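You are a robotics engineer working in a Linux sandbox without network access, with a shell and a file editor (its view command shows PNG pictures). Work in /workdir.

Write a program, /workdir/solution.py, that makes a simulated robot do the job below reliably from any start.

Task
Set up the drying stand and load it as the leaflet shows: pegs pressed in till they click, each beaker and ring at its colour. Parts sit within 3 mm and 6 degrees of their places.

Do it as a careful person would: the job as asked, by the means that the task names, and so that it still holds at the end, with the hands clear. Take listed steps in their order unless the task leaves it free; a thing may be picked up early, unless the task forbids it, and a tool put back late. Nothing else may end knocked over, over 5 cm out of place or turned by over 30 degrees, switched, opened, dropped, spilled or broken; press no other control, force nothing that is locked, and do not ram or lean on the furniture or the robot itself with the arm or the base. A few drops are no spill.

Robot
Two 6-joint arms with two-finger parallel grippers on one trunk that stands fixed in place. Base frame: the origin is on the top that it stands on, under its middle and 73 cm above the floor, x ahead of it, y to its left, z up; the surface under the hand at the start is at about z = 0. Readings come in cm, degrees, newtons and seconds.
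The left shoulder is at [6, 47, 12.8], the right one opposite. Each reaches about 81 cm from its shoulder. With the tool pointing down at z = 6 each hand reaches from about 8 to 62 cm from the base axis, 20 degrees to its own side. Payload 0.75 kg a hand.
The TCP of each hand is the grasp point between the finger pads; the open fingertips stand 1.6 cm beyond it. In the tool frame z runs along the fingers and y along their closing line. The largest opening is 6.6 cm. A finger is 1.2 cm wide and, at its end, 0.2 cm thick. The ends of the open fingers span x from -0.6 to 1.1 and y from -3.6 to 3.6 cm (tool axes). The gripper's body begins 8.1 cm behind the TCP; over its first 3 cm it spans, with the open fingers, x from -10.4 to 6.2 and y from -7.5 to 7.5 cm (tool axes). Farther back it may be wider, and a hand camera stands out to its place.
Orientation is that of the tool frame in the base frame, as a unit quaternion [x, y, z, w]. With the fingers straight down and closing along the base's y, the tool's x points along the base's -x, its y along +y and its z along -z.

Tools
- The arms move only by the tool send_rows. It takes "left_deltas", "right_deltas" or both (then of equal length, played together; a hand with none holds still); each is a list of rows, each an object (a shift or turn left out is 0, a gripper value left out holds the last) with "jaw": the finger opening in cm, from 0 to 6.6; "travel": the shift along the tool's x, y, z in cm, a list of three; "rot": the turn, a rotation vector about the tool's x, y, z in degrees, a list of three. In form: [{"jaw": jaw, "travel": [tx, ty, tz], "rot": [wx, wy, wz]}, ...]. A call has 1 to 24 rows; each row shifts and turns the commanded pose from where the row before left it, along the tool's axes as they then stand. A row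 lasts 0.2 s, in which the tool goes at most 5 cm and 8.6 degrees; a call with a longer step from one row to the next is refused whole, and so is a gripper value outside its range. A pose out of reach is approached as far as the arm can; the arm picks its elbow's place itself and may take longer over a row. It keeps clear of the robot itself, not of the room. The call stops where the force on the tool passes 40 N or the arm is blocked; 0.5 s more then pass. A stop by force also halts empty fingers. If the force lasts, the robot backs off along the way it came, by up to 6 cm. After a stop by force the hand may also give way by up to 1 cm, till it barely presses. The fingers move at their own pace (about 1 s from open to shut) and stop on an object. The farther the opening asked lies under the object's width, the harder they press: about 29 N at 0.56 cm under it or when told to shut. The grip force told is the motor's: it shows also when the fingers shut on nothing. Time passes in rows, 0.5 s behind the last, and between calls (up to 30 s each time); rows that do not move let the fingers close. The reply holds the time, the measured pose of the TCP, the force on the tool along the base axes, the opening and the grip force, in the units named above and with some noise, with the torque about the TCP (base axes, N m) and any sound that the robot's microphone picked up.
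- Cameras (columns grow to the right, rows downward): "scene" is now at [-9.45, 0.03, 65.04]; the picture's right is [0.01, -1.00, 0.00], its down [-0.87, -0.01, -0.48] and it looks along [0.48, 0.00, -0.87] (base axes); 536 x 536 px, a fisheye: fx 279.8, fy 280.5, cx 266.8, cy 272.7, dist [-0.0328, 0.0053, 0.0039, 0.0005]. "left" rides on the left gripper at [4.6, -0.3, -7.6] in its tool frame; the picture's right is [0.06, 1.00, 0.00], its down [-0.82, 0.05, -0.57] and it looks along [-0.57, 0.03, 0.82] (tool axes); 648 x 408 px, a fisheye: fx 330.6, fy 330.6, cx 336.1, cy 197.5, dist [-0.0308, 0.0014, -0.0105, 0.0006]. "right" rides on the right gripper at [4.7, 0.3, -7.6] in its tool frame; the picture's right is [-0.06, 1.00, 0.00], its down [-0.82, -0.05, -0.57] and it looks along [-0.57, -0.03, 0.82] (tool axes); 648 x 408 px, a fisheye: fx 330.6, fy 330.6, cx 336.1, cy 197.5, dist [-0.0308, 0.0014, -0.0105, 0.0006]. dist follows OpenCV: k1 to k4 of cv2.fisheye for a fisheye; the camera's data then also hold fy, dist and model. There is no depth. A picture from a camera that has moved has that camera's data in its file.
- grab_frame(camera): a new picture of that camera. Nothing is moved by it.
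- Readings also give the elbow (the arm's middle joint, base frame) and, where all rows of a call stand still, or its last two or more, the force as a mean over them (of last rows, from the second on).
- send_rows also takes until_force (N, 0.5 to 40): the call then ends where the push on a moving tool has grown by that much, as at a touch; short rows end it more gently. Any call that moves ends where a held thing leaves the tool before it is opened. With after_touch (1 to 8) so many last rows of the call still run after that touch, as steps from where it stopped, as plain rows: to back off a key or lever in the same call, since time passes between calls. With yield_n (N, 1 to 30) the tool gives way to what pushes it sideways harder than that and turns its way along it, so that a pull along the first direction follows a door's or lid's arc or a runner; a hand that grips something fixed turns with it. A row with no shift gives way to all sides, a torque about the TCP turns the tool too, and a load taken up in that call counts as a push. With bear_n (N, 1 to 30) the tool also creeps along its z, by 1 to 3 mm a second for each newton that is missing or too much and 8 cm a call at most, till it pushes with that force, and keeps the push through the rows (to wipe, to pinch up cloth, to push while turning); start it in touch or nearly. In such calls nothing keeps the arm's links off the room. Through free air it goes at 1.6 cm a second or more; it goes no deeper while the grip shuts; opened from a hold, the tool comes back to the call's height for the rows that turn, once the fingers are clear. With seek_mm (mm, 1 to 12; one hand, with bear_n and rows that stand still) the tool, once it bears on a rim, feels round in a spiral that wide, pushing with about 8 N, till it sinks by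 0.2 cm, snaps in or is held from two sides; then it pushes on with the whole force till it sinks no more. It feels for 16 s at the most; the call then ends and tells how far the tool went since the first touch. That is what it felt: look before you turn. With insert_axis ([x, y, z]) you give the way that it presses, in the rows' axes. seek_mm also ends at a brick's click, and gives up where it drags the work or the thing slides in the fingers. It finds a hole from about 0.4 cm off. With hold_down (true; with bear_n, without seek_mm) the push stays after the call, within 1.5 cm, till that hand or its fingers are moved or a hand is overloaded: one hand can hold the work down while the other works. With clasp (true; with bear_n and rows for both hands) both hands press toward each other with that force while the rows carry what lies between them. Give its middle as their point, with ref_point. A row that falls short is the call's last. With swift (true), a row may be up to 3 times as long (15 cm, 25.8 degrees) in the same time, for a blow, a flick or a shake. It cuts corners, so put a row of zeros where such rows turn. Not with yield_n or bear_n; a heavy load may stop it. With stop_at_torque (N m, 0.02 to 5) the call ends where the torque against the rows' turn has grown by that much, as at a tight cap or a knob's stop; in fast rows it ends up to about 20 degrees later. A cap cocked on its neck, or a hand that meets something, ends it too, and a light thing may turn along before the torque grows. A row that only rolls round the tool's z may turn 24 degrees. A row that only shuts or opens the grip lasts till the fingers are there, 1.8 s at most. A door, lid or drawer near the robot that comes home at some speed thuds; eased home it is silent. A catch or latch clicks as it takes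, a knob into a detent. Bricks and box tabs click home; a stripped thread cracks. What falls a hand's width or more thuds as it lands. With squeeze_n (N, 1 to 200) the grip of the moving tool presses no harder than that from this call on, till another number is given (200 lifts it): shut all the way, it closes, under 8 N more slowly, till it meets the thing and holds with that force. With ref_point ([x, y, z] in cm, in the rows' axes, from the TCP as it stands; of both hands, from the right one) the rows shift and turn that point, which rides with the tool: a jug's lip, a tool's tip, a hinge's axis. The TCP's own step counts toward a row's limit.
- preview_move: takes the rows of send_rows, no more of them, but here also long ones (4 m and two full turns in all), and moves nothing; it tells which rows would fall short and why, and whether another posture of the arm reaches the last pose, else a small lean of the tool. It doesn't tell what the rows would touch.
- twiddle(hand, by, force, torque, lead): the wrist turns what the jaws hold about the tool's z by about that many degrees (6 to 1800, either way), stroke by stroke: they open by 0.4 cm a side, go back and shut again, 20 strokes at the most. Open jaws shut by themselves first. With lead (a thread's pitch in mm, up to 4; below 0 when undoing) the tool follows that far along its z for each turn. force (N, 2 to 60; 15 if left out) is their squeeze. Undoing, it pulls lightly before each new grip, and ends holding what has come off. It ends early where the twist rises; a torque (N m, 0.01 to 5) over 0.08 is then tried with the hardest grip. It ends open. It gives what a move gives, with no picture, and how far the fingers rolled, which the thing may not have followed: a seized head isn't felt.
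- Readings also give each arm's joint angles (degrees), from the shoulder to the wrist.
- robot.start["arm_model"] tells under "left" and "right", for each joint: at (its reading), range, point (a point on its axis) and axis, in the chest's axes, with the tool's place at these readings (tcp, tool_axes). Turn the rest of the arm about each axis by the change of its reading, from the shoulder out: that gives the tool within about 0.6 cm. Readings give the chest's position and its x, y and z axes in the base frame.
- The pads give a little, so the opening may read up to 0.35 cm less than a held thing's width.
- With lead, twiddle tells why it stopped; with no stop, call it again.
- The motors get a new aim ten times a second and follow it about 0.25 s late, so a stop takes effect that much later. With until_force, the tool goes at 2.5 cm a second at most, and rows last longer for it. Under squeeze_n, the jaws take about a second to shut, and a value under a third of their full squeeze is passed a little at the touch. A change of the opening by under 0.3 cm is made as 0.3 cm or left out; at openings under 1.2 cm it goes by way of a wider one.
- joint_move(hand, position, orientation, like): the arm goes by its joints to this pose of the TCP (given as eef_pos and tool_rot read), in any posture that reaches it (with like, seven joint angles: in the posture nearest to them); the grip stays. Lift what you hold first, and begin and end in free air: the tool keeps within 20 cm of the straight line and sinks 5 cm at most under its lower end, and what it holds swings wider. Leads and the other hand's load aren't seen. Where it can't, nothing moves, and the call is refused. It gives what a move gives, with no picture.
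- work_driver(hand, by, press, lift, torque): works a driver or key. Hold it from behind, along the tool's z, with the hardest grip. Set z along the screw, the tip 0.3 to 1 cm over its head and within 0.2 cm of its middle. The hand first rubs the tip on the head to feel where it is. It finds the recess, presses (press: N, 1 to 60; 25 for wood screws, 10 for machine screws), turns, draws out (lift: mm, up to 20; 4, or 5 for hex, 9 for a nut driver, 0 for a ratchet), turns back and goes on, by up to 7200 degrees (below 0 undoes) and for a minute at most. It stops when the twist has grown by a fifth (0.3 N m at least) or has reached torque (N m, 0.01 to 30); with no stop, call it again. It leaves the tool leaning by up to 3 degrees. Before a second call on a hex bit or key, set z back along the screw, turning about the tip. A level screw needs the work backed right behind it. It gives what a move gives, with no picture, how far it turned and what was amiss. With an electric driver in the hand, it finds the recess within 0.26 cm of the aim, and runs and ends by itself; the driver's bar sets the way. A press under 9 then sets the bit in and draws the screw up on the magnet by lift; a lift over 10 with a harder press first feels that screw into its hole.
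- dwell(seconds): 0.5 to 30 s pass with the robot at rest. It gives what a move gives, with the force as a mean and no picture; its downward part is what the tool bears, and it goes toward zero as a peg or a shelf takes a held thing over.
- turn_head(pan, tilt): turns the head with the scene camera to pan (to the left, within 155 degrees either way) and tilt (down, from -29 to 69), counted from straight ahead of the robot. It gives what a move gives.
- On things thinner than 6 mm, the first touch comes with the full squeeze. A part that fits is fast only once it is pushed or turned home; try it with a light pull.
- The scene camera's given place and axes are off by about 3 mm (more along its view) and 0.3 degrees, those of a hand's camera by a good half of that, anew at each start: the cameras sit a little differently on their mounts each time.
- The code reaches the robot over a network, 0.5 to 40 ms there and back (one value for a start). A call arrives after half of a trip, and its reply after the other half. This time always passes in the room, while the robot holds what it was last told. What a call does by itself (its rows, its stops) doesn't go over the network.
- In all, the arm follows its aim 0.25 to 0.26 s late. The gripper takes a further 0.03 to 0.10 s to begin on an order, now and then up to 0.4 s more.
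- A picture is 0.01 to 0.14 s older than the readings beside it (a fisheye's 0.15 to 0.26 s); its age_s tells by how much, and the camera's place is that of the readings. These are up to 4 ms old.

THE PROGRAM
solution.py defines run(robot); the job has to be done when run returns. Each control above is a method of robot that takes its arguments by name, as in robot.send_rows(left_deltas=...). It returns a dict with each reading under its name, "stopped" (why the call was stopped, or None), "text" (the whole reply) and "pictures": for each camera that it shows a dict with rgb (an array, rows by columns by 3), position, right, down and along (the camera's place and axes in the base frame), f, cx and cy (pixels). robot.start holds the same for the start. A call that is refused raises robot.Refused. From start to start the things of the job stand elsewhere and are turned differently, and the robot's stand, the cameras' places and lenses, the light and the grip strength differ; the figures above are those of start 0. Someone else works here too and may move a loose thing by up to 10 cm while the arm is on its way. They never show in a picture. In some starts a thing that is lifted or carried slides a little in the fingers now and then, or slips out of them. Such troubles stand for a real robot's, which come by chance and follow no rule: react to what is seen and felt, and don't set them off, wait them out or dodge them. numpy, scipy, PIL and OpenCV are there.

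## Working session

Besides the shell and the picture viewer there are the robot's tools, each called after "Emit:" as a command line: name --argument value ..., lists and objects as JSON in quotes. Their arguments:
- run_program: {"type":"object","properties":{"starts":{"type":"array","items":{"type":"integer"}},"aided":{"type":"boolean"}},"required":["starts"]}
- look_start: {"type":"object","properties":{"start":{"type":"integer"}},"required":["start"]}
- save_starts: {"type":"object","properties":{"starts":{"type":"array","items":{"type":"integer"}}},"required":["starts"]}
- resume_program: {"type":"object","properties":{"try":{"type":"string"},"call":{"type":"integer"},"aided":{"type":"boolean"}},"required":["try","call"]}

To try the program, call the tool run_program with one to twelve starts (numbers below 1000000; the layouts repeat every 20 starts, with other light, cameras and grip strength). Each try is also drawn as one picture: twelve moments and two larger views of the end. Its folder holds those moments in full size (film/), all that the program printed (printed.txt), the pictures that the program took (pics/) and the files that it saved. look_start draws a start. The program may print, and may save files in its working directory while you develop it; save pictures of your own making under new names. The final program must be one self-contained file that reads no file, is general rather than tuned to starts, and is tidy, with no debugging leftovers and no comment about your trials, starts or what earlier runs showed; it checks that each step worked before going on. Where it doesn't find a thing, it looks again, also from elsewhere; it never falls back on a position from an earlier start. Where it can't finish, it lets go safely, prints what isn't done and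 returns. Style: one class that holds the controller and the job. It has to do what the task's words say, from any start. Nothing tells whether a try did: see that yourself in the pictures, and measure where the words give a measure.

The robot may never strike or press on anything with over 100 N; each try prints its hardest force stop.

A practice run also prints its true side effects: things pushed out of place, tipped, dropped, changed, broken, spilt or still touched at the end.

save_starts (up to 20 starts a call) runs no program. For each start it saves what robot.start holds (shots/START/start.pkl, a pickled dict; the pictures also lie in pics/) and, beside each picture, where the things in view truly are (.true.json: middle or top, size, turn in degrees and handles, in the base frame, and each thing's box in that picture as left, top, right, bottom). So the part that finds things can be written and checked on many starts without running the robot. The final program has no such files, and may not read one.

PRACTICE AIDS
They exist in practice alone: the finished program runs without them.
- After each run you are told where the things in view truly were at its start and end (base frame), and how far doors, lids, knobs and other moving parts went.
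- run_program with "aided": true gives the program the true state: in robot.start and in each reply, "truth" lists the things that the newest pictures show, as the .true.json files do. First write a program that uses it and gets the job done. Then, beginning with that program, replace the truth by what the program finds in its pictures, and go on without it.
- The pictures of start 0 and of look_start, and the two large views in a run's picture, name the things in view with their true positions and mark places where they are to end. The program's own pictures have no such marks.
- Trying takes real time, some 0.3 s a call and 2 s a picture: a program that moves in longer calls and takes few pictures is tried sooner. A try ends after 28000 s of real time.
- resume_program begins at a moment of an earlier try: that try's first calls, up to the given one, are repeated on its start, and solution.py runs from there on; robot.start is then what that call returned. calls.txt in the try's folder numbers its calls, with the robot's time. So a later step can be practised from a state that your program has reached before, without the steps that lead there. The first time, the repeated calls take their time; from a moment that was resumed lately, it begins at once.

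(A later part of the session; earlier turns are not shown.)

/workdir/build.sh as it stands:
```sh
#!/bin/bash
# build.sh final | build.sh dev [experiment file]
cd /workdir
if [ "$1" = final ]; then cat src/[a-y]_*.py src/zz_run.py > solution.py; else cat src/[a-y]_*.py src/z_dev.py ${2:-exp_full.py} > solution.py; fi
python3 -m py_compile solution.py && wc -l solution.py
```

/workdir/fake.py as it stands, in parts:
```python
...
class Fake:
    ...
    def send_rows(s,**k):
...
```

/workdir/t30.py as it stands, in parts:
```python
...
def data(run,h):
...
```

```bash
cd /workdir && python3 t30.py 008 26 125 | head -130; sed -n 1,60p runs/008_start3/printed.txt | cut -c1-200
```

```text
26 7 |d| 64.1mm 0.69 dc [-0.58  7.28  1.72  0.28 -9.02 -0.22] dq [-0.15  7.05  1.63  0.28 -9.57 -0.00] e [-0.12  0.26  0.60 -0.15 -0.21  0.14]
27 3 |d| 6.0mm 0.54 dc [-0.17 -1.10  0.58 -0.00  0.00  0.00] dq [-0.23 -0.01  0.64  0.03 -0.17 -0.10] e [-0.06 -0.81  0.53 -0.20 -0.04  0.36]
28 3 |d| 2.5mm 0.26 dc [-0.03 -0.46  0.20 -0.00 -0.00  0.00] dq [ 0.00 -0.24  0.17  0.00 -0.01  0.10] e [-0.10 -1.02  0.55 -0.16 -0.01  0.17]
29 3 |d| 2.0mm 0.24 dc [-0.03 -0.33  0.10 -0.00 -0.00  0.00] dq [-0.00 -0.27  0.05 -0.04  0.02  0.00] e [-0.13 -1.13  0.68 -0.12 -0.15  0.18]
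30 3 |d| 1.1mm 0.13 dc [ 0.00 -0.19  0.06 -0.00 -0.00  0.00] dq [ 0.01 -0.41  0.37  0.00 -0.11 -0.00] e [-0.11 -0.91  0.37 -0.19 -0.04  0.23]
31 1 |d| 0.0mm 0.00 dc [ 0.00 -0.00  0.00 -0.00 -0.00 -0.00] dq [ 0.00 -0.18  0.22  0.00 -0.20 -0.20] e [-0.10 -0.67  0.05 -0.21  0.30  0.37]
32 6 |d| 30.7mm 0.70 dc [ 0.03 -2.19 -2.98  0.01  4.62 -0.00] dq [-0.03 -2.37 -1.84  0.03  4.20  0.10] e [-0.07 -0.66 -0.86 -0.14  0.56  0.19]
34 11 |d| 265.9mm 24.84 dc [23.13 38.08 -65.25  0.90 28.80 -4.68] dq [30.46 19.86 -32.67 -0.41 14.20  4.60] e [-0.28  0.19 -0.14  0.55  0.09 -0.17]
36 3 |d| 4.8mm 2.03 dc [-0.40 -1.69  3.77  0.54 -4.04 -0.57] dq [-0.47 -0.04  3.12  0.61 -3.56 -0.40] e [-0.19 -1.57  0.71  0.45 -0.50 -0.34]
37 3 |d| 3.7mm 0.39 dc [ 0.36 -0.29  0.14 -0.01 -0.01  0.00] dq [ 0.10 -0.53  0.65 -0.10 -0.48 -0.00] e [ 0.02 -1.40  0.31  0.67 -0.16 -0.30]
38 3 |d| 1.2mm 0.14 dc [-0.00 -0.14  0.01  0.00 -0.01  0.00] dq [ 0.00  0.00  0.00  0.00  0.00  0.00] e [ 0.02 -1.54  0.32  0.67 -0.16 -0.30]
39 3 |d| 1.2mm 0.14 dc [-0.00 -0.14  0.01  0.00 -0.01  0.00] dq [ 0.00 -0.02 -0.02  0.00  0.09 -0.00] e [ 0.02 -1.62  0.28  0.67 -0.18 -0.31]
41 3 |d| 10.7mm 1.52 dc [-0.52  1.79 -1.21  0.37  0.76 -0.03] dq [-0.18 -0.03 -0.44  0.31  0.36 -0.10] e [-0.30  0.23 -0.52  0.68  0.25 -0.26]
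43 3 |d| 3.6mm 0.16 dc [-0.01 -0.08 -0.57  0.01  0.79 -0.00] dq [-0.05  0.04 -0.33 -0.02  0.45 -0.00] e [-0.26  0.11 -0.77  0.71  0.60 -0.28]
45 3 |d| 1.7mm 0.10 dc [ 0.03 -0.02 -0.30  0.03  0.41 -0.00] dq [-0.01 -0.01 -0.37 -0.00  0.43  0.00] e [-0.21  0.15 -0.78  0.72  0.68 -0.23]
47 3 |d| 2.0mm 0.11 dc [ 0.04 -0.04 -0.30  0.03  0.45 -0.00] dq [ 0.00  0.01 -0.84  0.20  1.07 -0.10] e [-0.19  0.03 -0.11  0.61 -0.09 -0.03]
49 3 |d| 3.1mm 0.14 dc [ 0.04 -0.14 -0.34 -0.11  0.56  0.00] dq [-0.00 -0.00  0.01 -0.00  0.31  0.00] e [-0.12 -0.06 -0.56  0.44  0.25 -0.14]
51 3 |d| 1.3mm 0.21 dc [ 0.05  0.05  0.15 -0.11 -0.35  0.00] dq [ 0.01  0.02 -0.27  0.00  0.01  0.00] e [-0.07 -0.09 -0.03  0.30 -0.24 -0.12]
53 3 |d| 7.2mm 0.86 dc [-0.08 -0.83  0.07  0.10 -0.08  0.05] dq [-0.00 -0.01 -0.08  0.00  0.02  0.00] e [-0.18 -0.90  0.10  0.47 -0.31 -0.11]
55 5 |d| 0.0mm 0.00 dc [-0.00  0.00 -0.00  0.00  0.00 -0.00] dq [ 0.00  0.00  0.00  0.00  0.00  0.00] e [-0.18 -0.90  0.10  0.47 -0.31 -0.11]
57 5 |d| 3.2mm 0.41 dc [ 0.03 -0.05 -0.53 -0.06  0.58  0.39] dq [ 0.00  0.01 -0.19 -0.20  0.30  0.40] e [-0.13 -0.86 -0.40  0.55  0.16 -0.12]
59 4 |d| 20.3mm 0.98 dc [-0.02  1.19  1.82  0.33 -2.13 -0.09] dq [-0.02 -0.03  1.33  0.29 -2.05 -0.00] e [-0.13  0.25  0.27  0.58 -0.05 -0.26]
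60 3 |d| 3.1mm 0.41 dc [-0.24 -0.00  0.33  0.00  0.00 -0.00] dq [-0.21 -0.02  0.27  0.04 -0.13 -0.20] e [-0.21  0.33  0.23  0.68  0.20  0.01]
61 3 |d| 4.8mm 0.55 dc [ 0.51 -0.01  0.22 -0.00 -0.00  0.00] dq [ 0.09  0.01  0.35 -0.01 -0.05  0.10] e [ 0.24  0.17  0.36  0.57 -0.07 -0.02]
63 3 |d| 4.6mm 0.40 dc [ 0.02  0.49 -1.51 -0.36  1.03  0.14] dq [ 0.18  0.21 -0.64 -0.20  0.85  0.20] e [ 0.06  0.59 -0.76  0.47  0.40 -0.24]
65 3 |d| 2.2mm 0.12 dc [-0.04 -0.02 -0.38  0.05  0.31 -0.00] dq [ 0.03  0.28 -0.69  0.01  0.51 -0.00] e [-0.01  0.24 -0.37  0.54  0.11 -0.23]
67 3 |d| 0.6mm 0.11 dc [-0.05  0.00  0.08  0.05 -0.00  0.00] dq [ 0.00  0.00  0.00  0.00  0.00  0.00] e [-0.07  0.24 -0.29  0.58  0.10 -0.23]
69 3 |d| 1.5mm 0.10 dc [-0.05  0.04  0.20  0.05 -0.17  0.00] dq [-0.00  0.04 -0.02 -0.00 -0.04 -0.00] e [-0.11  0.36 -0.25  0.61  0.19 -0.23]
71 3 |d| 1.9mm 0.13 dc [-0.05  0.05  0.26  0.05 -0.19  0.00] dq [-0.01 -0.02  0.16 -0.00 -0.32 -0.00] e [-0.18  0.35 -0.02  0.74  0.16 -0.28]
73 3 |d| 2.1mm 0.23 dc [-0.04  0.07  0.25  0.05 -0.10 -0.00] dq [-0.01  0.05  0.00 -0.01  0.03  0.00] e [-0.18  0.37  0.22  0.72  0.04 -0.06]
75 3 |d| 9.1mm 1.20 dc [ 0.19 -0.77 -0.32 -0.23 -0.06  0.04] dq [ 0.00 -0.00  0.03  0.00  0.03  0.00] e [ 0.01 -0.36 -0.20  0.49  0.03 -0.04]
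77 5 |d| 0.0mm 0.00 dc [ 0.00 -0.00  0.00 -0.00 -0.00 -0.00] dq [ 0.00  0.00  0.00  0.00  0.00  0.00] e [ 0.01 -0.36 -0.20  0.49  0.03 -0.04]
78 4 |d| 17.1mm 0.72 dc [-0.01 -1.14 -1.32  0.00  1.76 -0.00] dq [ 0.02 -0.23 -0.91 -0.09  1.35 -0.00] e [-0.01 -1.29 -0.57  0.59  0.41 -0.05]
80 5 |d| 3.0mm 0.54 dc [-0.29 -0.36  0.69  0.30 -0.07 -0.66] dq [ 0.00 -0.43  0.01  0.20 -0.07 -0.10] e [-0.30 -1.22  0.10  0.67  0.39 -0.54]
82 3 |d| 12.2mm 1.31 dc [-0.09 -0.33  2.97  0.04 -3.93 -0.11] dq [-0.04 -0.29  2.68  0.09 -3.12 -0.50] e [-0.34 -1.36  0.55  0.60 -0.47 -0.26]
83 3 |d| 13.5mm 1.49 dc [-0.05  1.51 -0.05 -0.00  0.02  0.00] dq [-0.25  0.00  0.09  0.12 -0.31 -0.30] e [-0.12  0.11  0.49  0.41 -0.23  0.04]
84 3 |d| 4.5mm 0.53 dc [ 0.47 -0.00  0.24 -0.00  0.00  0.00] dq [ 0.36 -0.02  0.50 -0.21 -0.39  0.30] e [-0.02  0.15  0.20  0.67  0.19 -0.18]
85 3 |d| 14.0mm 1.53 dc [-0.52 -1.52  0.10  0.00 -0.03  0.00] dq [-0.13 -0.02  0.32 -0.01 -0.12 -0.00] e [-0.46 -1.39  0.05  0.80  0.20 -0.40]
86 3 |d| 4.8mm 0.69 dc [-0.00 -0.11 -0.58 -0.00 -0.00  0.00] dq [-0.26 -0.12 -0.15  0.21  0.17 -0.40] e [-0.21 -1.31 -0.50  0.61  0.15  0.00]
87 3 |d| 12.8mm 1.37 dc [ 0.25  1.51 -0.19 -0.00  0.03  0.00] dq [-0.00 -0.05 -0.15 -0.00 -0.13  0.10] e [ 0.06  0.25 -0.54  0.57  0.30 -0.05]
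88 3 |d| 4.3mm 0.61 dc [ 0.10 -0.00  0.61 -0.00 -0.00 -0.00] dq [ 0.01  0.03 -0.04  0.00  0.15 -0.00] e [ 0.17  0.13  0.26  0.51 -0.03 -0.08]
89 3 |d| 0.9mm 0.10 dc [ 0.09 -0.00  0.03 -0.00 -0.00  0.00] dq [ 0.20 -0.02  0.03  0.00  0.03  0.20] e [ 0.06  0.17  0.21  0.51 -0.01 -0.12]
91 3 |d| 8.9mm 1.23 dc [-0.14  1.28 -3.75 -0.39  3.54  0.11] dq [-0.01  1.13 -3.21 -0.30  3.38  0.40] e [-0.06  0.26 -0.23  0.40  0.12 -0.44]
93 3 |d| 4.4mm 0.13 dc [ 0.04 -0.22 -0.44  0.04  0.79  0.00] dq [-0.01 -0.04 -0.17 -0.00  0.45  0.00] e [-0.01  0.15 -0.62  0.46  0.59 -0.31]
95 3 |d| 1.0mm 0.08 dc [ 0.05 -0.01  0.16  0.05 -0.18  0.00] dq [ 0.00  0.00  0.00  0.00  0.00  0.00] e [ 0.04  0.14 -0.46  0.50  0.40 -0.31]
97 3 |d| 2.2mm 0.10 dc [ 0.05  0.04  0.32  0.05 -0.40  0.00] dq [ 0.19  0.10 -0.21 -0.10 -0.01 -0.10] e [-0.08  0.05  0.12  0.62 -0.05 -0.33]
99 3 |d| 2.7mm 0.20 dc [-0.08  0.03  0.44  0.12 -0.34  0.00] dq [-0.01 -0.00 -0.01  0.19 -0.01  0.00] e [-0.16  0.06  0.62  0.58 -0.43 -0.29]
101 3 |d| 2.9mm 0.15 dc [-0.07  0.04  0.45 -0.02 -0.35  0.00] dq [ 0.01 -0.03  0.48  0.00 -0.60 -0.00] e [-0.26  0.22  0.43  0.63 -0.02 -0.39]
103 3 |d| 9.4mm 1.06 dc [ 0.09 -0.62 -0.65 -0.06  0.24  0.19] dq [ 0.00  0.04 -0.05  0.00  0.12  0.00] e [-0.15 -0.43 -0.19  0.50  0.13 -0.16]
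105 5 |d| 0.0mm 0.00 dc [-0.00 -0.00 -0.00  0.00  0.00 -0.00] dq [ 0.00  0.00  0.00  0.00  0.00  0.00] e [-0.15 -0.43 -0.19  0.50  0.13 -0.16]
106 3 |d| 7.2mm 0.11 dc [-0.00 -0.23 -0.99 -0.00  1.24 -0.00] dq [ 0.01  0.02 -0.84  0.00  1.15 -0.00] e [-0.14 -0.75 -0.22  0.45  0.08 -0.14]
108 5 |d| 4.1mm 0.96 dc [-0.07 -0.94  0.95 -0.30 -0.79  0.47] dq [ 0.02 -0.18  0.19 -0.19 -0.42  0.50] e [-0.26 -1.56  0.64  0.43 -0.41 -0.20]
110 3 |d| 11.0mm 0.55 dc [-0.23  0.10  1.91  0.44 -2.18 -0.39] dq [-0.00 -0.18  2.33  0.10 -2.38  0.10] e [-0.46 -1.31  0.27  0.71 -0.15 -0.64]
111 3 |d| 2.2mm 0.31 dc [-0.08 -0.01 -0.29  0.00 -0.00  0.00] dq [-0.28 -0.02 -0.02  0.21 -0.01 -0.30] e [-0.29 -1.33  0.05  0.56 -0.20 -0.35]
113 3 |d| 9.8mm 2.05 dc [ 0.26  1.75 -1.24  0.03  1.54 -0.02] dq [-0.01  0.35 -1.30  0.10  1.52 -0.10] e [-0.05  0.07  0.09  0.56 -0.18 -0.36]
115 3 |d| 3.2mm 0.06 dc [ 0.02 -0.10 -0.44 -0.06  0.52  0.00] dq [-0.00  0.11 -0.76 -0.00  0.63  0.00] e [ 0.01 -0.10  0.35  0.40 -0.21 -0.25]
117 3 |d| 1.3mm 0.18 dc [ 0.03 -0.07 -0.07 -0.06  0.32  0.00] dq [-0.00 -0.03  0.05 -0.00 -0.03 -0.00] e [ 0.05 -0.15  0.24  0.35  0.13 -0.24]
119 3 |d| 1.8mm 0.17 dc [ 0.03  0.04  0.25 -0.05 -0.14 -0.00] dq [ 0.00  0.00 -0.00  0.00 -0.00  0.10] e [ 0.08 -0.11  0.49  0.30 -0.01 -0.24]
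121 3 |d| 1.8mm 0.17 dc [ 0.03  0.04  0.25 -0.05 -0.14  0.00] dq [ 0.13  0.02 -0.02 -0.23  0.07 -0.10] e [-0.06 -0.14  0.84  0.58 -0.31 -0.36]
123 3 |d| 2.0mm 0.17 dc [-0.06  0.04  0.28  0.11 -0.21  0.00] dq [ 0.01 -0.02  0.27  0.00 -0.03  0.00] e [-0.13 -0.02  0.76  0.72 -0.39 -0.34]
125 3 |d| 10.0mm 1.02 dc [ 0.01 -0.76 -0.56 -0.05  0.31 -0.14] dq [ 0.04  0.02 -0.12 -0.08  0.07 -0.20] e [-0.14 -0.82  0.36  0.66 -0.20 -0.23]
[2 scene]
   stand 0.93 137 (array([28.92,  3.47, -0.  ]), np.float64(164.3419249369106))
   peg tray 0.90 47 (array([ 33.54, -26.83,  -0.  ]), np.float64(-81.48822859626027))
   pink beaker 0.96 22 (array([37.04, 23.03,  0.7 ]), np.float64(-0.010385745439379541))
   yellow beaker 0.65 15 (array([38.67, 38.97,  0.7 ]), np.float64(0.006580465660587811))
   blue beaker 1.00 22 (array([37.56, 30.75,  0.7 ]), np.float64(-0.1633081548545673))
   pink ring 0.76 19 (array([29.11, 31.19,  0.7 ]), np.float64(0.011548824598668087))
   yellow ring 0.88 22 (array([28.78, 24.06,  0.7 ]), np.float64(0.0021884110508412777))
   blue ring 0.87 20 (array([29.61, 38.44,  0.7 ]), np.float64(-0.027210792535526447))
[5 right]
right calib 0.95 214 [-18.59   2.71  -0.41   1.23   5.61   3.61]
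[7 right]
right calib 0.95 271 [-0.11  1.    0.32 -0.07 -0.05  0.14]
[9 right]
right calib 0.91 225 [ 0.2  -0.67 -1.01  0.12 -0.04 -0.19]
[11 right]
right calib 0.95 222 [-2.13  0.21  1.21 -0.07  0.26 -0.28]
[13 right]
right calib 0.96 223 [-0.24  0.45 -0.67 -0.05  0.01 -0.25]
[15 right]
right calib 0.96 268 [ 0.42  0.38  0.7   0.08  0.1  -0.16]
[17 right]
right calib 0.93 228 [-0.32  0.1   0.67 -0.05 -0.12  0.15]
[19 right]
right calib 0.94 267 [-0.11 -0.03 -0.38  0.28  0.1   0.02]
[1.35 1.2  1.94 0.53 0.78 1.59 1.53 1.12] [-0.44 -0.12 -0.03  1.26  0.1   0.6   0.    0.11  0.07 -0.11 -0.11 -0.   -0.06 -0.73  0.44  0.32  0.02  0.05  0.28  0.18 -0.55  1.07  0.34 -0.  ]
[21 scene]
   stand again 0.92 138 [-0.02 -0.33  0.01 -0.    0.01 -0.04]
[23 right]
   sight peg tray 0.97 97 [-2.06 -0.73 -1.48  0.1   0.01  0.37]
   sight long peg 1.00 65 [ 0.39 -0.32  1.62 -0.04 -0.06 -0.  ]
   sight long peg 1.00 66 [ 0.08 -0.37  1.09  0.04  0.07 -0.  ]
   sight long peg 1.00 42 [-0.21 -0.46  0.71  0.36 -0.06 -0.  ]
   sight short peg 1.00 49 [-0.07  0.01  0.84  0.32 -0.23  0.  ]
   sight short peg 1.00 48 [-0.01 -0.14  0.79  0.08 -0.01 -0.  ]
   sight short peg 1.00 48 [-0.3  -0.22  0.59  0.24  0.06  0.  ]
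   (state 23 )
PICK long peg right 0 0.2
[25 right]
   sight long peg 1.00 102 [-0.35 -0.18 -0.08  0.04  0.22  0.  ]
   settle [-1.76 -3.98  2.12]
   settle [-0.43 -0.76  5.01]
   settle [ 0.08 -0.37  4.02]
   settle [-0.02 -0.25  2.25]
   settle [0.99 0.55 0.96]
   gripped 1.04 32.8
   (state 31 )
[33 right]
   hold long peg 0.91 74 [-0.18  0.17 -0.77  0.86  0.28  0.  ] 1.04
[35 right]
   hold long peg 0.91 75 [ 0.42  0.13 -0.05 -0.79 -0.17  0.  ] 1.04
   sight stand 0.91 170 [-0.04  0.06 -0.12 -0.15 -0.13 -0.03]
   settle [-0.43 -0.13  3.73]
   settle [0.17 0.13 2.27]
   settle [0.17 0.13 2.27]
   settle [0.3  0.38 1.97]
[40 right]
   hold long peg 0.89 74 [-0.32 -0.18  0.03  0.64  0.12  0.  ] 1.04
   sight stand 0.88 114 [ 0.13 -0.15 -0.11 -0.06  0.01 -0.02]
   settle [0.43 0.3  1.29]
```

```bash
cd /workdir && cat dv.py | head -40; cat > t31.py <<'E'
from t30 import *
arm,o=data(glob.glob('runs/'+sys.argv[1]+'*')[0],'right'); f=lambda a:np.array2string(a,formatter={'float_kind':'{:5.2f}'.format})
for a,b in zip(o,o[1:]):
    if int(sys.argv[2])<=b.n<=int(sys.argv[3]):
        w=np.r_[np.array(b.d['right_ft_force'])/100,b.d['right_moment']]
        tau=-b.J.T@w
        print(b.n,'dq',f(np.degrees(b.q-a.q)),'e',f(np.degrees(b.e)),'tau',f(tau))
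E
python3 t31.py 008 26 110; sed -n 60,130p runs/008_start3/printed.txt | cut -c1-170
```

```text
"""dev helpers for offline tests"""
import sys, pickle, glob, json, os, time
import numpy as np, cv2
from an import loadlog, frames
np.set_printoptions(precision=2, suppress=True, linewidth=190)
import types
def load():
    m=types.ModuleType('sol'); src=''.join(open(f).read() for f in sorted(glob.glob('/workdir/src/[a-y]_*.py')))
    open('/workdir/v/sol.py','w').write(src)
    exec(compile(src,'/workdir/v/sol.py','exec'),m.__dict__); return m
S=load()
def mkview(p):
    T=np.eye(4); u,_,v=np.linalg.svd(np.array([p['right'],p['down'],p['along']],float).T); T[:3,:3]=u@v; T[:3,3]=p['position']
    return types.SimpleNamespace(image=p['rgb'].astype(np.float32),pose=T,focal=np.array([p['f'],p['fy']]),centre=np.array([p['cx'],p['cy']]),dist=np.array(p['dist']),maps={})
def draw(view,items,sc=2,crop=None):
    im=cv2.resize((255*(np.clip(view.image,0,255)/255)**.8).astype(np.uint8)[:,:,::-1],None,fx=sc,fy=sc,interpolation=cv2.INTER_CUBIC)
    for uv,col in items:
        for u,v in uv: cv2.circle(im,(int((u+.5)*sc*8-4),int((v+.5)*sc*8-4)),8,col,-1,cv2.LINE_AA,3)
    if crop is not None:
        x0,y0,x1,y1=(np.array(crop)*sc).astype(int); im=im[max(0,y0):y1,max(0,x0):x1]
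    return im
def sheet(ims,cols,out='v/a.png'):
    H=max(i.shape[0] for i in ims); W=max(i.shape[1] for i in ims)
    ims=[cv2.copyMakeBorder(i,0,H-i.shape[0],0,W-i.shape[1],0) for i in ims]
    while len(ims)%cols: ims.append(ims[0]*0)
    cv2.imwrite(out,np.vstack([np.hstack(ims[i:i+cols]) for i in range(0,len(ims),cols)]))
26 dq [-0.15  7.05  1.63  0.28 -9.57 -0.00] e [-0.12  0.26  0.60 -0.15 -0.21  0.14] tau [-0.28  0.91 -0.16  0.02 -0.53  0.04]
27 dq [-0.23 -0.01  0.64  0.03 -0.17 -0.10] e [-0.06 -0.81  0.53 -0.20 -0.04  0.36] tau [-0.55 -0.21  3.19 -0.05  2.08  0.03]
28 dq [ 0.00 -0.24  0.17  0.00 -0.01  0.10] e [-0.10 -1.02  0.55 -0.16 -0.01  0.17] tau [-0.59 -0.78  3.16 -0.10  2.59  0.04]
29 dq [-0.00 -0.27  0.05 -0.04  0.02  0.00] e [-0.13 -1.13  0.68 -0.12 -0.15  0.18] tau [ 0.35 -0.43  3.22  0.32  2.63  0.06]
30 dq [ 0.01 -0.41  0.37  0.00 -0.11 -0.00] e [-0.11 -0.91  0.37 -0.19 -0.04  0.23] tau [-0.16 -0.34  3.58  0.13  2.41  0.01]
31 dq [ 0.00 -0.18  0.22  0.00 -0.20 -0.20] e [-0.10 -0.67  0.05 -0.21  0.30  0.37] tau [-0.73  0.95  4.12 -0.06  2.23  0.04]
32 dq [-0.03 -2.37 -1.84  0.03  4.20  0.10] e [-0.07 -0.66 -0.86 -0.14  0.56  0.19] tau [-0.06 -2.47 -0.99 -0.17  0.66 -0.00]
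34 dq [30.46 19.86 -32.67 -0.41 14.20  4.60] e [-0.28  0.19 -0.14  0.55  0.09 -0.17] tau [ 0.07 -1.77 -4.19 -0.29 -2.65 -0.04]
36 dq [-0.47 -0.04  3.12  0.61 -3.56 -0.40] e [-0.19 -1.57  0.71  0.45 -0.50 -0.34] tau [-0.50  0.14  4.47 -0.04  3.64  0.02]
37 dq [ 0.10 -0.53  0.65 -0.10 -0.48 -0.00] e [ 0.02 -1.40  0.31  0.67 -0.16 -0.30] tau [-0.01 -0.26  3.46  0.01  3.00 -0.02]
38 dq [ 0.00  0.00  0.00  0.00  0.00  0.00] e [ 0.02 -1.54  0.32  0.67 -0.16 -0.30] tau [ 0.09 -0.64  2.50  0.02  2.54 -0.05]
39 dq [ 0.00 -0.02 -0.02  0.00  0.09 -0.00] e [ 0.02 -1.62  0.28  0.67 -0.18 -0.31] tau [ 0.24 -1.52  1.57  0.03  2.28 -0.03]
41 dq [-0.18 -0.03 -0.44  0.31  0.36 -0.10] e [-0.30  0.23 -0.52  0.68  0.25 -0.26] tau [ 0.41 -1.29 -3.54  0.12 -2.26  0.01]
43 dq [-0.05  0.04 -0.33 -0.02  0.45 -0.00] e [-0.26  0.11 -0.77  0.71  0.60 -0.28] tau [-0.00 -1.42 -3.32  0.00 -2.01  0.03]
45 dq [-0.01 -0.01 -0.37 -0.00  0.43  0.00] e [-0.21  0.15 -0.78  0.72  0.68 -0.23] tau [ 0.05 -1.67 -2.95  0.03 -1.55  0.01]
47 dq [ 0.00  0.01 -0.84  0.20  1.07 -0.10] e [-0.19  0.03 -0.11  0.61 -0.09 -0.03] tau [ 0.11 -1.30 -3.18 -0.00 -1.95  0.01]
49 dq [-0.00 -0.00  0.01 -0.00  0.31  0.00] e [-0.12 -0.06 -0.56  0.44  0.25 -0.14] tau [ 0.27 -1.50 -2.77 -0.01 -1.48  0.01]
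51 dq [ 0.01  0.02 -0.27  0.00  0.01  0.00] e [-0.07 -0.09 -0.03  0.30 -0.24 -0.12] tau [ 0.07 -1.79 -3.60 -0.11 -2.18  0.01]
53 dq [-0.00 -0.01 -0.08  0.00  0.02  0.00] e [-0.18 -0.90  0.10  0.47 -0.31 -0.11] tau [ 0.12 -2.17 -2.10  0.06 -0.60  0.01]
55 dq [ 0.00  0.00  0.00  0.00  0.00  0.00] e [-0.18 -0.90  0.10  0.47 -0.31 -0.11] tau [-0.17 -2.10 -2.34 -0.08 -0.84 -0.01]
57 dq [ 0.00  0.01 -0.19 -0.20  0.30  0.40] e [-0.13 -0.86 -0.40  0.55  0.16 -0.12] tau [ 0.07 -2.34 -1.78 -0.15 -0.19  0.00]
59 dq [-0.02 -0.03  1.33  0.29 -2.05 -0.00] e [-0.13  0.25  0.27  0.58 -0.05 -0.26] tau [ 0.10  1.50  1.55  0.24  0.43  0.07]
60 dq [-0.21 -0.02  0.27  0.04 -0.13 -0.20] e [-0.21  0.33  0.23  0.68  0.20  0.01] tau [-0.00  1.79  1.14  0.16  0.10  0.01]
61 dq [ 0.09  0.01  0.35 -0.01 -0.05  0.10] e [ 0.24  0.17  0.36  0.57 -0.07 -0.02] tau [-0.17  1.76  1.74  0.09  0.59 -0.01]
63 dq [ 0.18  0.21 -0.64 -0.20  0.85  0.20] e [ 0.06  0.59 -0.76  0.47  0.40 -0.24] tau [ 0.21 -1.66 -4.36 -0.20 -2.80  0.02]
65 dq [ 0.03  0.28 -0.69  0.01  0.51 -0.00] e [-0.01  0.24 -0.37  0.54  0.11 -0.23] tau [ 0.50 -1.68 -4.22 -0.09 -2.66  0.00]
67 dq [ 0.00  0.00  0.00  0.00  0.00  0.00] e [-0.07  0.24 -0.29  0.58  0.10 -0.23] tau [ 0.43 -1.36 -4.39 -0.07 -2.98 -0.02]
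69 dq [-0.00  0.04 -0.02 -0.00 -0.04 -0.00] e [-0.11  0.36 -0.25  0.61  0.19 -0.23] tau [-0.06  0.93  0.42 -0.08 -0.30  0.01]
71 dq [-0.01 -0.02  0.16 -0.00 -0.32 -0.00] e [-0.18  0.35 -0.02  0.74  0.16 -0.28] tau [-0.10  1.98  1.80 -0.03  0.38 -0.00]
73 dq [-0.01  0.05  0.00 -0.01  0.03  0.00] e [-0.18  0.37  0.22  0.72  0.04 -0.06] tau [-0.44  1.53  0.33 -0.07 -0.40 -0.03]
75 dq [ 0.00 -0.00  0.03  0.00  0.03  0.00] e [ 0.01 -0.36 -0.20  0.49  0.03 -0.04] tau [-0.13 -0.25  0.55 -0.05  0.57 -0.01]
77 dq [ 0.00  0.00  0.00  0.00  0.00  0.00] e [ 0.01 -0.36 -0.20  0.49  0.03 -0.04] tau [-0.46  0.05  0.65 -0.16  0.52  0.00]
78 dq [ 0.02 -0.23 -0.91 -0.09  1.35 -0.00] e [-0.01 -1.29 -0.57  0.59  0.41 -0.05] tau [-0.07 -2.93 -1.08 -0.19  0.71  0.01]
80 dq [ 0.00 -0.43  0.01  0.20 -0.07 -0.10] e [-0.30 -1.22  0.10  0.67  0.39 -0.54] tau [-0.42  0.45  4.46  0.07  3.74 -0.00]
82 dq [-0.04 -0.29  2.68  0.09 -3.12 -0.50] e [-0.34 -1.36  0.55  0.60 -0.47 -0.26] tau [-0.67 -0.45  3.67 -0.22  3.20 -0.02]
83 dq [-0.25  0.00  0.09  0.12 -0.31 -0.30] e [-0.12  0.11  0.49  0.41 -0.23  0.04] tau [-0.25  1.23  1.21  0.08  0.24  0.03]
84 dq [ 0.36 -0.02  0.50 -0.21 -0.39  0.30] e [-0.02  0.15  0.20  0.67  0.19 -0.18] tau [ 0.18  1.29  0.86 -0.01  0.20 -0.03]
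85 dq [-0.13 -0.02  0.32 -0.01 -0.12 -0.00] e [-0.46 -1.39  0.05  0.80  0.20 -0.40] tau [ 0.07 -0.28  3.79  0.25  3.43  0.05]
86 dq [-0.26 -0.12 -0.15  0.21  0.17 -0.40] e [-0.21 -1.31 -0.50  0.61  0.15  0.00] tau [-0.01 -2.89 -0.97 -0.15  0.53  0.00]
87 dq [-0.00 -0.05 -0.15 -0.00 -0.13  0.10] e [ 0.06  0.25 -0.54  0.57  0.30 -0.05] tau [ 0.03 -0.74 -2.20 -0.06 -1.50 -0.00]
88 dq [ 0.01  0.03 -0.04  0.00  0.15 -0.00] e [ 0.17  0.13  0.26  0.51 -0.03 -0.08] tau [ 0.57  0.42 -1.31  0.27 -1.14  0.03]
89 dq [ 0.20 -0.02  0.03  0.00  0.03  0.20] e [ 0.06  0.17  0.21  0.51 -0.01 -0.12] tau [ 0.33  0.34 -1.36  0.19 -1.16  0.05]
91 dq [-0.01  1.13 -3.21 -0.30  3.38  0.40] e [-0.06  0.26 -0.23  0.40  0.12 -0.44] tau [ 0.27 -1.47 -4.42 -0.14 -2.97  0.04]
93 dq [-0.01 -0.04 -0.17 -0.00  0.45  0.00] e [-0.01  0.15 -0.62  0.46  0.59 -0.31] tau [ 0.82 -1.39 -3.29  0.10 -2.02  0.02]
95 dq [ 0.00  0.00  0.00  0.00  0.00  0.00] e [ 0.04  0.14 -0.46  0.50  0.40 -0.31] tau [ 0.23 -1.62 -3.34 -0.13 -1.95 -0.00]
97 dq [ 0.19  0.10 -0.21 -0.10 -0.01 -0.10] e [-0.08  0.05  0.12  0.62 -0.05 -0.33] tau [ 0.16 -0.84 -3.23 -0.17 -2.31 -0.02]
99 dq [-0.01 -0.00 -0.01  0.19 -0.01  0.00] e [-0.16  0.06  0.62  0.58 -0.43 -0.29] tau [ 0.25  0.13 -1.40  0.14 -1.40  0.03]
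101 dq [ 0.01 -0.03  0.48  0.00 -0.60 -0.00] e [-0.26  0.22  0.43  0.63 -0.02 -0.39] tau [ 0.09  1.85  1.49  0.18  0.20  0.00]
103 dq [ 0.00  0.04 -0.05  0.00  0.12  0.00] e [-0.15 -0.43 -0.19  0.50  0.13 -0.16] tau [-0.22 -0.83 -0.72 -0.13 -0.07  0.01]
105 dq [ 0.00  0.00  0.00  0.00  0.00  0.00] e [-0.15 -0.43 -0.19  0.50  0.13 -0.16] tau [-0.20 -0.55 -0.34 -0.09  0.14  0.02]
106 dq [ 0.01  0.02 -0.84  0.00  1.15 -0.00] e [-0.14 -0.75 -0.22  0.45  0.08 -0.14] tau [ 0.34 -1.55 -0.65  0.08  0.36 -0.02]
108 dq [ 0.02 -0.18  0.19 -0.19 -0.42  0.50] e [-0.26 -1.56  0.64  0.43 -0.41 -0.20] tau [-0.42  0.85  4.54 -0.09  3.40 -0.01]
110 dq [-0.00 -0.18  2.33  0.10 -2.38  0.10] e [-0.46 -1.31  0.27  0.71 -0.15 -0.64] tau [-0.08  0.37  4.72  0.25  3.71 -0.02]
   settle [0.43 0.3  1.29]
   over read [ 0.44  0.4  14.71] lean [0.33 0.22] e [ 0.2  -0.7   0.25  0.2   0.11 -0.25] [3.8, 9.2, -4.6]
   F 1.4 goal-q [-0.01  0.37 -0.14  0.02  0.13 -0.16] trim [-0.13  0.   -0.41  0.23  0.35  0.  ]
   press read [ 0.01 -0.44 17.29] lean [0.04 0.35] e [-0.15  1.08 -0.45  0.25  0.47 -0.16] [-3.5, -12.2, -1.7]
[42 right]
   press SEEN 0.90 [ 0.05 -0.7  17.09] lean [0.14 0.52] slip [ 0.03  0.38 -0.29  0.21  0.09  0.  ]
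   F 1.8 goal-q [ 0.05  0.21 -0.11  0.04  0.09 -0.15] trim [-0.14  0.   -0.72  0.24  0.73  0.  ]
   press read [-0.53 -0.16 18.59] lean [0.05 0.18] e [-0.1   0.97 -0.7   0.27  0.82 -0.15] [-3.8, -10.8, -2.1]
[44 right]
   press SEEN 0.88 [-0.59 -0.4  18.48] lean [0.18 0.3 ] slip [0.41 0.11 0.02 0.22 0.03 0.  ]
   F 2.2 goal-q [ 0.06  0.16  0.11  0.04 -0.13 -0.15] trim [-0.11  0.   -0.9   0.27  0.94  0.  ]
   press read [-0.67 -0.27 20.59] lean [0.05 0.13] e [-0.05  0.97 -0.63  0.3   0.8  -0.15] [-3.0, -8.8, -2.9]
[46 right]
   press SEEN 0.89 [-0.57 -0.75 20.4 ] lean [0.35 0.58] slip [-0.07  0.18 -0.08  0.59  0.1  -0.  ]
   F 2.6 goal-q [ 0.06  0.07  0.71 -0.16 -0.88 -0.05] trim [-0.06  0.   -0.99  0.29  1.07  0.  ]
   press read [ 0.15 -0.15 24.86] lean [-0.16 -0.09] e [-0.01  0.92 -0.1   0.13  0.19 -0.05] [-3.6, -10.8, -2.1]
[48 right]
   press SEEN 0.90 [ 0.21 -0.4  24.69] lean [-0.06  0.12] slip [-0.07  0.13 -0.    0.26  0.11 -0.  ]
   F 3.0 goal-q [ 0.07 -0.1   0.18 -0.16 -0.49 -0.05] trim [-0.02  0.   -0.86  0.18  0.94  0.  ]
   press read [ 0.2   1.21 24.87] lean [-0.18 -0.41] e [ 0.04  0.79 -0.46  0.02  0.43 -0.05] [-2.5, -8.7, -2.7]
[50 right]
   press SEEN 0.88 [ 0.29  0.65 24.66] lean [-0.05 -0.14] slip [-0.02  0.12 -0.    0.31  0.1  -0.  ]
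   F 3.4 goal-q [ 0.06 -0.12  0.45 -0.16 -0.51 -0.05] trim [ 0.03  0.   -0.74  0.07  0.6   0.  ]
   press read [ 0.17 -0.09 26.06] lean [-0.17 -0.17] e [ 0.08  0.81 -0.04 -0.1   0.07 -0.05] [-3.8, -11.0, -2.7]
[52 right]
   press SEEN 0.89 [ 0.24 -0.37 25.9 ] lean [-0.07 -0.09] slip [ 0.06  0.13 -0.08  0.16  0.03 -0.  ]
   eased read [ 0.15 -0.45 26.56] lean [-0.16 -0.1 ] e [ 0.    0.01  0.08 -0.   -0.02 -0.  ] [-1.2, -4.2, -4.3]
[54 right]
   eased SEEN 0.91 [ 0.25 -0.72 26.52] lean [-0.27 -0.44] slip [ 0.08  0.11 -0.01 -0.3  -0.1   0.  ]
Setback: the peg missed its hole
   (state 55 )
   (state 55 )
[56 right]
   hold long peg 0.90 73 [ 0.09  0.12 -0.01  0.23  0.06 -0.  ] 1.04
[58 right]
   hold long peg 0.88 72 [ 0.12  0.41  0.07  0.18 -0.01 -0.  ] 1.04
   sight stand 0.89 154 [-0.41  0.2   0.21 -0.09 -0.    0.01]
   settle [-0.57 -2.57 -4.29]
   settle [-1.9  -1.23 -3.09]
   settle [-0.58  0.13 -1.19]
[62 right]
   hold long peg 0.90 74 [ 0.08 -0.53 -0.27 -0.06  0.05 -0.  ] 1.04
   sight stand 0.85 112 [ 0.29  0.12 -0.23  0.03 -0.02 -0.06]
   settle [-0.48  0.51 -1.62]
   over read [-0.58  0.37 17.62] lean [-0.1   0.39] e [0.2  0.69 0.25 0.13 0.2  0.01] [0.8, 3.3, 3.2]
   F 1.4 goal-q [-0.05  0.25 -0.16  0.07 -0.12 -0.04] trim [ 0.09  0.   -0.56 -0.09  0.51  0.  ]
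   press read [ 0.24  0.85 19.08] lean [ 0.07 -0.03] e [ 0.04  0.97 -0.62 -0.02  0.38 -0.04] [-4.8, -14.7, -2.2]
[64 right]
   press SEEN 0.91 [ 0.45  0.56 18.96] lean [ 0.01 -0.18] slip [-0.27  0.38 -0.09 -0.13 -0.04 -0.  ]
   F 1.8 goal-q [-0.08 -0.09  0.36  0.07 -0.4  -0.04] trim [ 0.06  0.   -0.79 -0.04  0.59  0.  ]
   press read [ 0.45 -0.16 20.09] lean [ 0.06 -0.14] e [-0.02  0.67 -0.3   0.02  0.18 -0.04] [-4.1, -14.4, -2.4]
[66 right]
   press SEEN 0.90 [ 0.36 -0.56 20.12] lean [ 0.16 -0.07] slip [-0.23  0.47  0.38  0.13 -0.04  0.  ]
   F 2.2 goal-q [-0.07 -0.14  0.24  0.07 -0.24 -0.04] trim [ 0.01  0.   -0.62  0.01  0.42  0.  ]
   press read [ 0.45 -0.16 20.09] lean [ 0.06 -0.14] e [-0.08  0.67 -0.23  0.07  0.17 -0.04] [-4.8, -15.8, -1.6]
[68 right]
   press SEEN 0.90 [ 0.35 -0.57 20.13] lean [ 0.13 -0.1 ] slip [-0.24  0.47  0.39  0.1  -0.03  0.  ]
   F 2.6 goal-q [-0.07 -0.17  0.26  0.07 -0.2  -0.04] trim [-0.05  0.   -0.46  0.05  0.26  0.  ]
   press read [ 0.4  -0.4  19.89] lean [ 0.06 -0.11] e [-0.13  0.68 -0.    0.12  0.05 -0.04] [-0.1, 0.2, 2.4]
[70 right]
   press SEEN 0.90 [ 0.35 -0.83 19.91] lean [0.18 0.19] slip [-0.23  0.51  0.36  0.32  0.1   0.  ]
   F 3.0 goal-q [-0.06 -0.14  0.13  0.07  0.1  -0.04] trim [-0.1   0.   -0.25  0.1   0.1   0.  ]
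   press read [ 0.28 -0.96 19.28] lean [0.08 0.08] e [-0.17  0.75  0.09  0.17  0.18 -0.04] [1.0, 3.5, 4.1]
[72 right]
   press SEEN 0.89 [ 0.35 -1.26 19.27] lean [0.1  0.05] slip [-0.23  0.24  0.2  -0.01 -0.02 -0.  ]
   F 3.4 goal-q [-0.05 -0.17  0.2   0.08 -0.03 -0.04] trim [-0.14  0.   -0.11  0.15  0.1   0.  ]
   press read [ 0.13 -0.75 18.78] lean [ 0.08 -0.  ] e [-0.2   0.77  0.33  0.22  0.05 -0.04] [-1.7, -2.1, 3.0]
[74 right]
   press SEEN 0.89 [ 0.34 -1.14 18.65] lean [0.26 0.13] slip [-0.38  0.27  0.14  0.22 -0.06  0.  ]
   eased read [ 0.19 -0.5  18.68] lean [ 0.07 -0.05] e [-0.    0.   -0.03 -0.   -0.03 -0.  ] [0.8, 3.0, -0.7]
[76 right]
```

```bash
cd /workdir && grep -n -i -E "press|PICK|PLACED|over|Setback|stopped|force" runs/006_start3/printed.txt | cut -c1-200 | head -90
```

```text
54:PICK long peg right 10 0.2
77:   pressed [   0.32   -7.6     5.87   -1.64   -2.33 -109.03] [1.6, 8.7, 12.1]
85:   PLACED [ 0.15  0.44 -0.86]
86:PICK long peg right 10 0.2
110:[77] stopped in row 3 (right hand): it sank and bears again, or is held from two sides; the commanded pose is now the measured one ['the right tool went since the first touch: [0.16, 0.89, -0.76]'
111:   pressed [ -0.2  -11.9    1.55   0.14   4.03 149.79] [-3.5, -6.5, -2.8]
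119:   PLACED [ 0.2  -1.52  0.34]
120:PICK long peg right 10 0.2
139:[96] stopped in row 3 (right hand): it sank and bears again, or is held from two sides; the commanded pose is now the measured one ['the right tool went since the first touch: [0.2, 0.95, -0.68]',
140:   pressed [  -0.98  -13.65    1.58   -2.52   -3.26 -129.11] [-0.8, -1.5, 0.5]
148:   PLACED [-0.01 -2.66 -0.34]
149:PICK short peg right 10 0.6
171:   pressed [ -0.33  -8.35   8.68  -1.93   3.62 119.64] [2.0, 6.8, 13.3]
179:   PLACED [-0.03 -0.01 -0.1 ]
180:PICK short peg right 10 1.1
203:   pressed [ -1.34 -10.78   8.47   0.53   2.99 167.92] [2.9, 5.9, 13.8]
211:   PLACED [-0.19 -0.11 -0.08]
212:PICK short peg right 20 1.4
232:   pressed [-3.29 -6.31  8.91 -3.07  1.44 -0.8 ] [-5.9, -9.9, 9.6]
240:   PLACED [-0.18  0.47  0.17]
249:PICK pink beaker left 20 1.1
281:   PLACED [ 0.34 -0.19 -0.21]
282:PICK blue beaker left 10 0.2
319:   PLACED [ 0.33 -0.67 -0.27]
320:PICK yellow beaker left 10 0.1
356:   PLACED [ 2.21 -1.73 -0.08]
357:PICK pink ring left 10 0.3
387:   PLACED [-0.4  -0.49 -0.59]
388:PICK yellow ring left 10 0.1
425:   PLACED [ 0.12 -1.5  -0.32]
426:PICK blue ring left 10 0.4
460:   PLACED [-0.05 -2.83 -0.33]
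461:PICK brush right 45 3.5
500:   PLACED [-0.  0.  0.]
```

```bash
cd /workdir && grep -n -i -E "press|PICK|PLACED|over|Setback|stopped|force|seek" runs/005_start3/printed.txt | cut -c1-260 | head -50; cat shots/3/pics/*scene*.true.json | head -c 1500
```

```text
{"time_s": 0.0, "things": [{"name": "stone drying stand base", "centre": [28.9, 2.8, 2.7], "size": [29.4, 14.4, 5.4], "yaw": 164.0, "tilt": 0, "foot_top_z": [0.0, 5.4], "box": [265, 261, 367, 367]}, {"name": "pink beaker", "centre": [37.2, 22.5, 4.6], "size": [5.2, 5.2, 7.8], "yaw": -94.0, "tilt": 0, "foot_top_z": [0.7, 8.5], "box": [255, 241, 272, 271]}, {"name": "pink beaker ring", "centre": [29.3, 30.6, 1.5], "size": [4.5, 4.5, 1.6], "yaw": -94.0, "tilt": 0, "foot_top_z": [0.7, 2.3], "box": [220, 266, 235, 282]}, {"name": "yellow beaker", "centre": [38.1, 37.7, 4.6], "size": [5.2, 5.2, 7.8], "yaw": -94.0, "tilt": 0, "foot_top_z": [0.7, 8.5], "box": [209, 224, 229, 253]}, {"name": "yellow beaker ring", "centre": [28.8, 23.5, 1.5], "size": [4.5, 4.5, 1.6], "yaw": -94.0, "tilt": 0, "foot_top_z": [0.7, 2.3], "box": [240, 275, 258, 291]}, {"name": "blue beaker", "centre": [37.7, 30.1, 4.6], "size": [5.2, 5.2, 7.8], "yaw": -94.0, "tilt": 0, "foot_top_z": [0.7, 8.5], "box": [232, 233, 250, 262]}, {"name": "blue beaker ring", "centre": [29.7, 37.8, 1.5], "size": [4.5, 4.5, 1.6], "yaw": -94.0, "tilt": 0, "foot_top_z": [0.7, 2.3], "box": [198, 258, 214, 273]}, {"name": "small green brush", "centre": [26.4, -28.3, 6.8], "size": [2.1, 2.1, 12.2], "yaw": -81.0, "tilt": 0, "foot_top_z": [0.7, 12.9], "box": [422, 330, 445, 351]}, {"name": "long drying peg", "centre": [38.3, -19.9, 4.8], "size": [3.8, 3.8, 7.9], "yaw": -81.0, "tilt": 0, "foot_top_z": [0.9, 8.8], "box": [396, 291, 413, 310
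```

```bash
cd /workdir && sed -n 66,86p runs/006_start3/printed.txt | cut -c1-600; echo; sed -n 108,119p runs/006_start3/printed.txt | cut -c1-400;  echo; grep -v "calib" runs/005_start3/printed.txt | tail -50 | cut -c1-220; cat t29.py
```

```text
   hold long peg 0.91 75 [-0.66 -0.08 -0.39 -0.21  1.26  0.  ] 1.04
   stand 0.99 194 [-0.15 -0.39 -0.15  0.01 -0.09 -0.04]
   settle [-1.69 -0.08  1.73]
   settle [-1.34  0.61  2.94]
   settle [-0.31 -0.02  2.93]
   settle [ 0.46 -0.46  0.32]
[53 right]
   hold long peg 0.93 77 [-0.15  0.07  0.1  -0.02  0.09  0.  ] 1.04
   stand 0.95 178 [ 0.4  -1.88  2.57 -0.28  0.02  0.07]
   before [   0.17    1.     14.34    0.37    0.45 -109.  ]
[54] None ['the right tool went since the first touch: [0.05, 0.39, -0.28]']
   pressed [   0.32   -7.6     5.87   -1.64   -2.33 -109.03] [1.6, 8.7, 12.1]
[55 right]
   hold long peg 0.90 77 [-3.33 -1.8   1.22 -0.93  1.93 -0.  ] 1.04
   stand 0.99 198 [-0.07 -0.22 -0.14 -0.01 -0.11 -0.05]
   after [   0.23   -5.25    9.38   -0.74   -0.31 -108.94]
[59 right]
   stand 1.00 241 [-0.13 -0.45  0.83 -0.05 -0.06 -0.01]
   sight long peg 0.01 1 [ 8.28 -4.44 -0.  ]
   PLACED [ 0.15  0.44 -0.86]
PICK long peg right 10 0.2

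   stand 0.93 114 [ 0.29 -0.8  -0.11 -0.13 -0.11 -0.17]
   before [ -0.58   0.64  16.12   0.71  -0.31 149.95]
[77] stopped in row 3 (right hand): it sank and bears again, or is held from two sides; the commanded pose is now the measured one ['the right tool went since the first touch: [0.16, 0.89, -0.76]', 'stopped in row 3 (right hand): it sank and bears again, or is held from two sides; the commanded pose is now the measured one']
   pressed [ -0.2  -11.9    1.55   0.14   4.03 149.79] [-3.5, -6.5, -2.8]
[78 right]
   hold long peg 0.13 12 [ 1.1  -0.26 -0.74  0.79  2.09 -0.01] 1.04
   stand 0.91 119 [ 0.22 -0.34  0.27 -0.07 -0.21 -0.27]
   after [ -0.12 -12.38   1.2    0.25   4.15 149.88]
[82 right]
   stand 0.93 200 [ 0.23 -0.11 -0.25 -0.   -0.01  0.02]
   sight long peg 0.77 65 [0.04 1.69 0.09]
   PLACED [ 0.2  -1.52  0.34]

   settle [0.47 0.17 1.77] [ 0.1   0.52  0.25  0.1   0.1  -0.23]
   settle [-2.54  1.45  2.16] [-0.2  -0.7  -0.25  0.02  0.16 -0.23]
   settle [ 2.05 -0.68  1.93] [ 0.2  -0.7   0.25 -0.01  0.1  -0.13]
   settle [-1.31 -0.91 -1.88] [-0.2  -0.7  -0.25  0.01  0.2  -0.13]
   settle [2.05 0.69 2.09] [ 0.2  -0.68  0.25  0.2   0.2  -0.25]
   settle [-1.37  0.64 -0.01] [-0.2  -0.66 -0.25 -0.01  0.2  -0.05]
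after travel [ 2.21 -0.41 -2.47]
   settle [ 1.13 -2.15 -0.87] [-0.2   0.26  0.25  0.16 -0.2  -0.08]
   settle [-0.85  0.79  3.86] [-0.2  -0.7   0.25  0.2   0.2   0.22]
   settle [1.36 0.01 4.54] [ 0.2  -0.7  -0.    0.19  0.2   0.12]
   settle [-0.04  0.71  1.65] [-0.2  -0.7   0.25  0.17 -0.2   0.22]
   settle [-0.41 -1.2  -2.89] [ 0.2  -0.7  -0.25 -0.01 -0.2   0.22]
   settle [-0.34  0.1   1.83] [0.2  0.7  0.25 0.09 0.2  0.25]
   settle [-0.05  0.58 -1.37] [ 0.2  -0.7   0.25  0.09 -0.16  0.25]
   settle [-0.95 -1.96 -2.85] [ 0.2   0.7  -0.25  0.11 -0.2   0.05]
after travel [-2.71  1.45  1.46]
   settle [-0.59 -1.43 -3.73] [ 0.2   0.7   0.25 -0.2  -0.02  0.25]
   settle [-0.51 -0.22  0.49] [-0.2   0.7   0.25 -0.18  0.12  0.25]
   settle [0.26 0.03 1.38] [ 0.2  -0.7   0.25 -0.19  0.16  0.15]
   settle [ 0.88 -0.45  1.28] [ 0.11 -0.7   0.25 -0.19  0.11  0.05]
   settle [ 0.73 -0.51 -0.82] [-0.2  -0.7   0.1  -0.19  0.2   0.05]
   settle [0.22 0.74 0.29] [-0.2   0.7  -0.07 -0.2   0.2  -0.05]
   settle [0.32 0.75 0.38] [ 0.2   0.69 -0.25 -0.2   0.2   0.15]
   settle [0.3  0.66 0.39] [ 0.18  0.69 -0.25 -0.17  0.2   0.15]
after travel [3.27 0.38 1.62]
   settle [ 1.11 -0.84 -1.83] [-0.13  0.7   0.17 -0.16 -0.13 -0.07]
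   settle [-0.94 -0.75  0.77] [-0.2   0.7   0.17 -0.16  0.17 -0.07]
   settle [ 0.49 -0.59  1.2 ] [ 0.2  -0.7   0.25 -0.05  0.06  0.03]
   settle [-0.05  1.86  2.12] [-0.2  -0.7   0.25  0.2   0.2  -0.25]
   settle [1.24 0.02 0.97] [ 0.2  -0.7  -0.25  0.08  0.14 -0.15]
   settle [-0.44 -0.86 -1.55] [-0.2  -0.66 -0.25  0.11  0.09 -0.25]
   settle [-0.62  0.68 -0.82] [-0.1  -0.64  0.25  0.11 -0.04 -0.15]
   settle [-0.79 -1.28 -1.36] [ 0.2   0.7  -0.25 -0.   -0.2  -0.15]
after travel [ 0.2   0.8  -2.25]
   settle [ 1.66 -1.61 -2.11] [-0.12  0.7   0.05 -0.01  0.2   0.15]
   settle [1.41 0.87 1.08] [-0.2   0.7   0.25  0.01  0.2  -0.05]
   settle [-0.53  1.47  1.42] [-0.2   0.59 -0.25  0.11  0.1  -0.25]
   settle [-0.52 -0.17 -0.12] [ 0.2   0.59 -0.25  0.12  0.08 -0.15]
   settle [0.98 0.87 2.11] [ 0.2   0.53  0.25  0.11  0.2  -0.25]
   settle [-0.71 -0.29 -1.16] [-0.2  -0.7  -0.25  0.    0.09 -0.05]
   settle [-0.43 -0.42 -0.64] [ 0.2   0.7   0.25  0.11  0.09 -0.25]
   settle [-0.02 -0.42 -0.34] [ 0.2   0.69  0.25  0.1   0.13 -0.25]
[101 left]
beaker tray inspect 0.96 66 [33.27 30.81 -0.  ] [-0.45 -0.3  -0.  ]
pink beaker inspect 0.85 45 [36.95 22.89  0.69] [-0.28 -0.05 -0.01]
yellow beaker inspect 0.60 26 [37.97 38.02  0.7 ] [-0.6  -0.52 -0.  ]
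blue beaker inspect 0.48 26 [37.32 30.49  0.7 ] [ 0.01  0.11 -0.  ]
pink ring inspect 0.63 50 [29.13 30.89  0.7 ] [ 0.08  0.03 -0.  ]
yellow ring inspect 0.93 57 [28.67 23.73  0.7 ] [-0.06  0.   -0.  ]
blue ring inspect 0.95 38 [29.52 38.21  0.7 ] [-0.02  0.11 -0.  ]
from dv import *
run=glob.glob('runs/'+sys.argv[1]+'*')[0]; last={}
for n,name,kw,d in loadlog(run):
    if name!='grab_frame' and 'left_eef_pos' in d: pos=(d['left_eef_pos'],d['right_eef_pos'],d['time'])
    for t in d.get('truth') or []:
        if sys.argv[2] in t['name']:
            m=np.array(t['centre'])
            if t['name'] not in last or np.linalg.norm(m-last[t['name']][0])>0.3: print(n,t['name'],m,pos,'last seen',last.get(t['name'],(0,0))[1])
            last[t['name']]=(m,n)
```

```bash
cd /workdir && cat > exp_i.py <<'E'


def EXPERIMENT(job, robot):
    def go(*rows):
        job.now = robot.send_rows(right_deltas=list(rows) + [{'travel': [0, 0, 0]}])
    go({'travel': [0, 0, 3]}, {'travel': [0, 0, 3]}, {'travel': [0, 0, 3]}, {'travel': [0, 0, 0]})
    for sign in (1, -1):
        for i in range(20):
            go({'travel': [0, 0, 0.1 * sign]})
    for sign in (1, -1):
        for i in range(20):
            go({'travel': [0, 0, 0.1 * sign], 'rot': [0, 0, 3 * (-1) ** i]})
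    for sign in (1, -1):
        for i in range(16):
            go({'rot': [0, 0.15 * sign, 0]})
    for sign in (1, -1):
        for i in range(12):
            go({'travel': [0, 0.05 * sign, 0]})
E
./build.sh dev exp_i.py
```

```text
1285 solution.py
```

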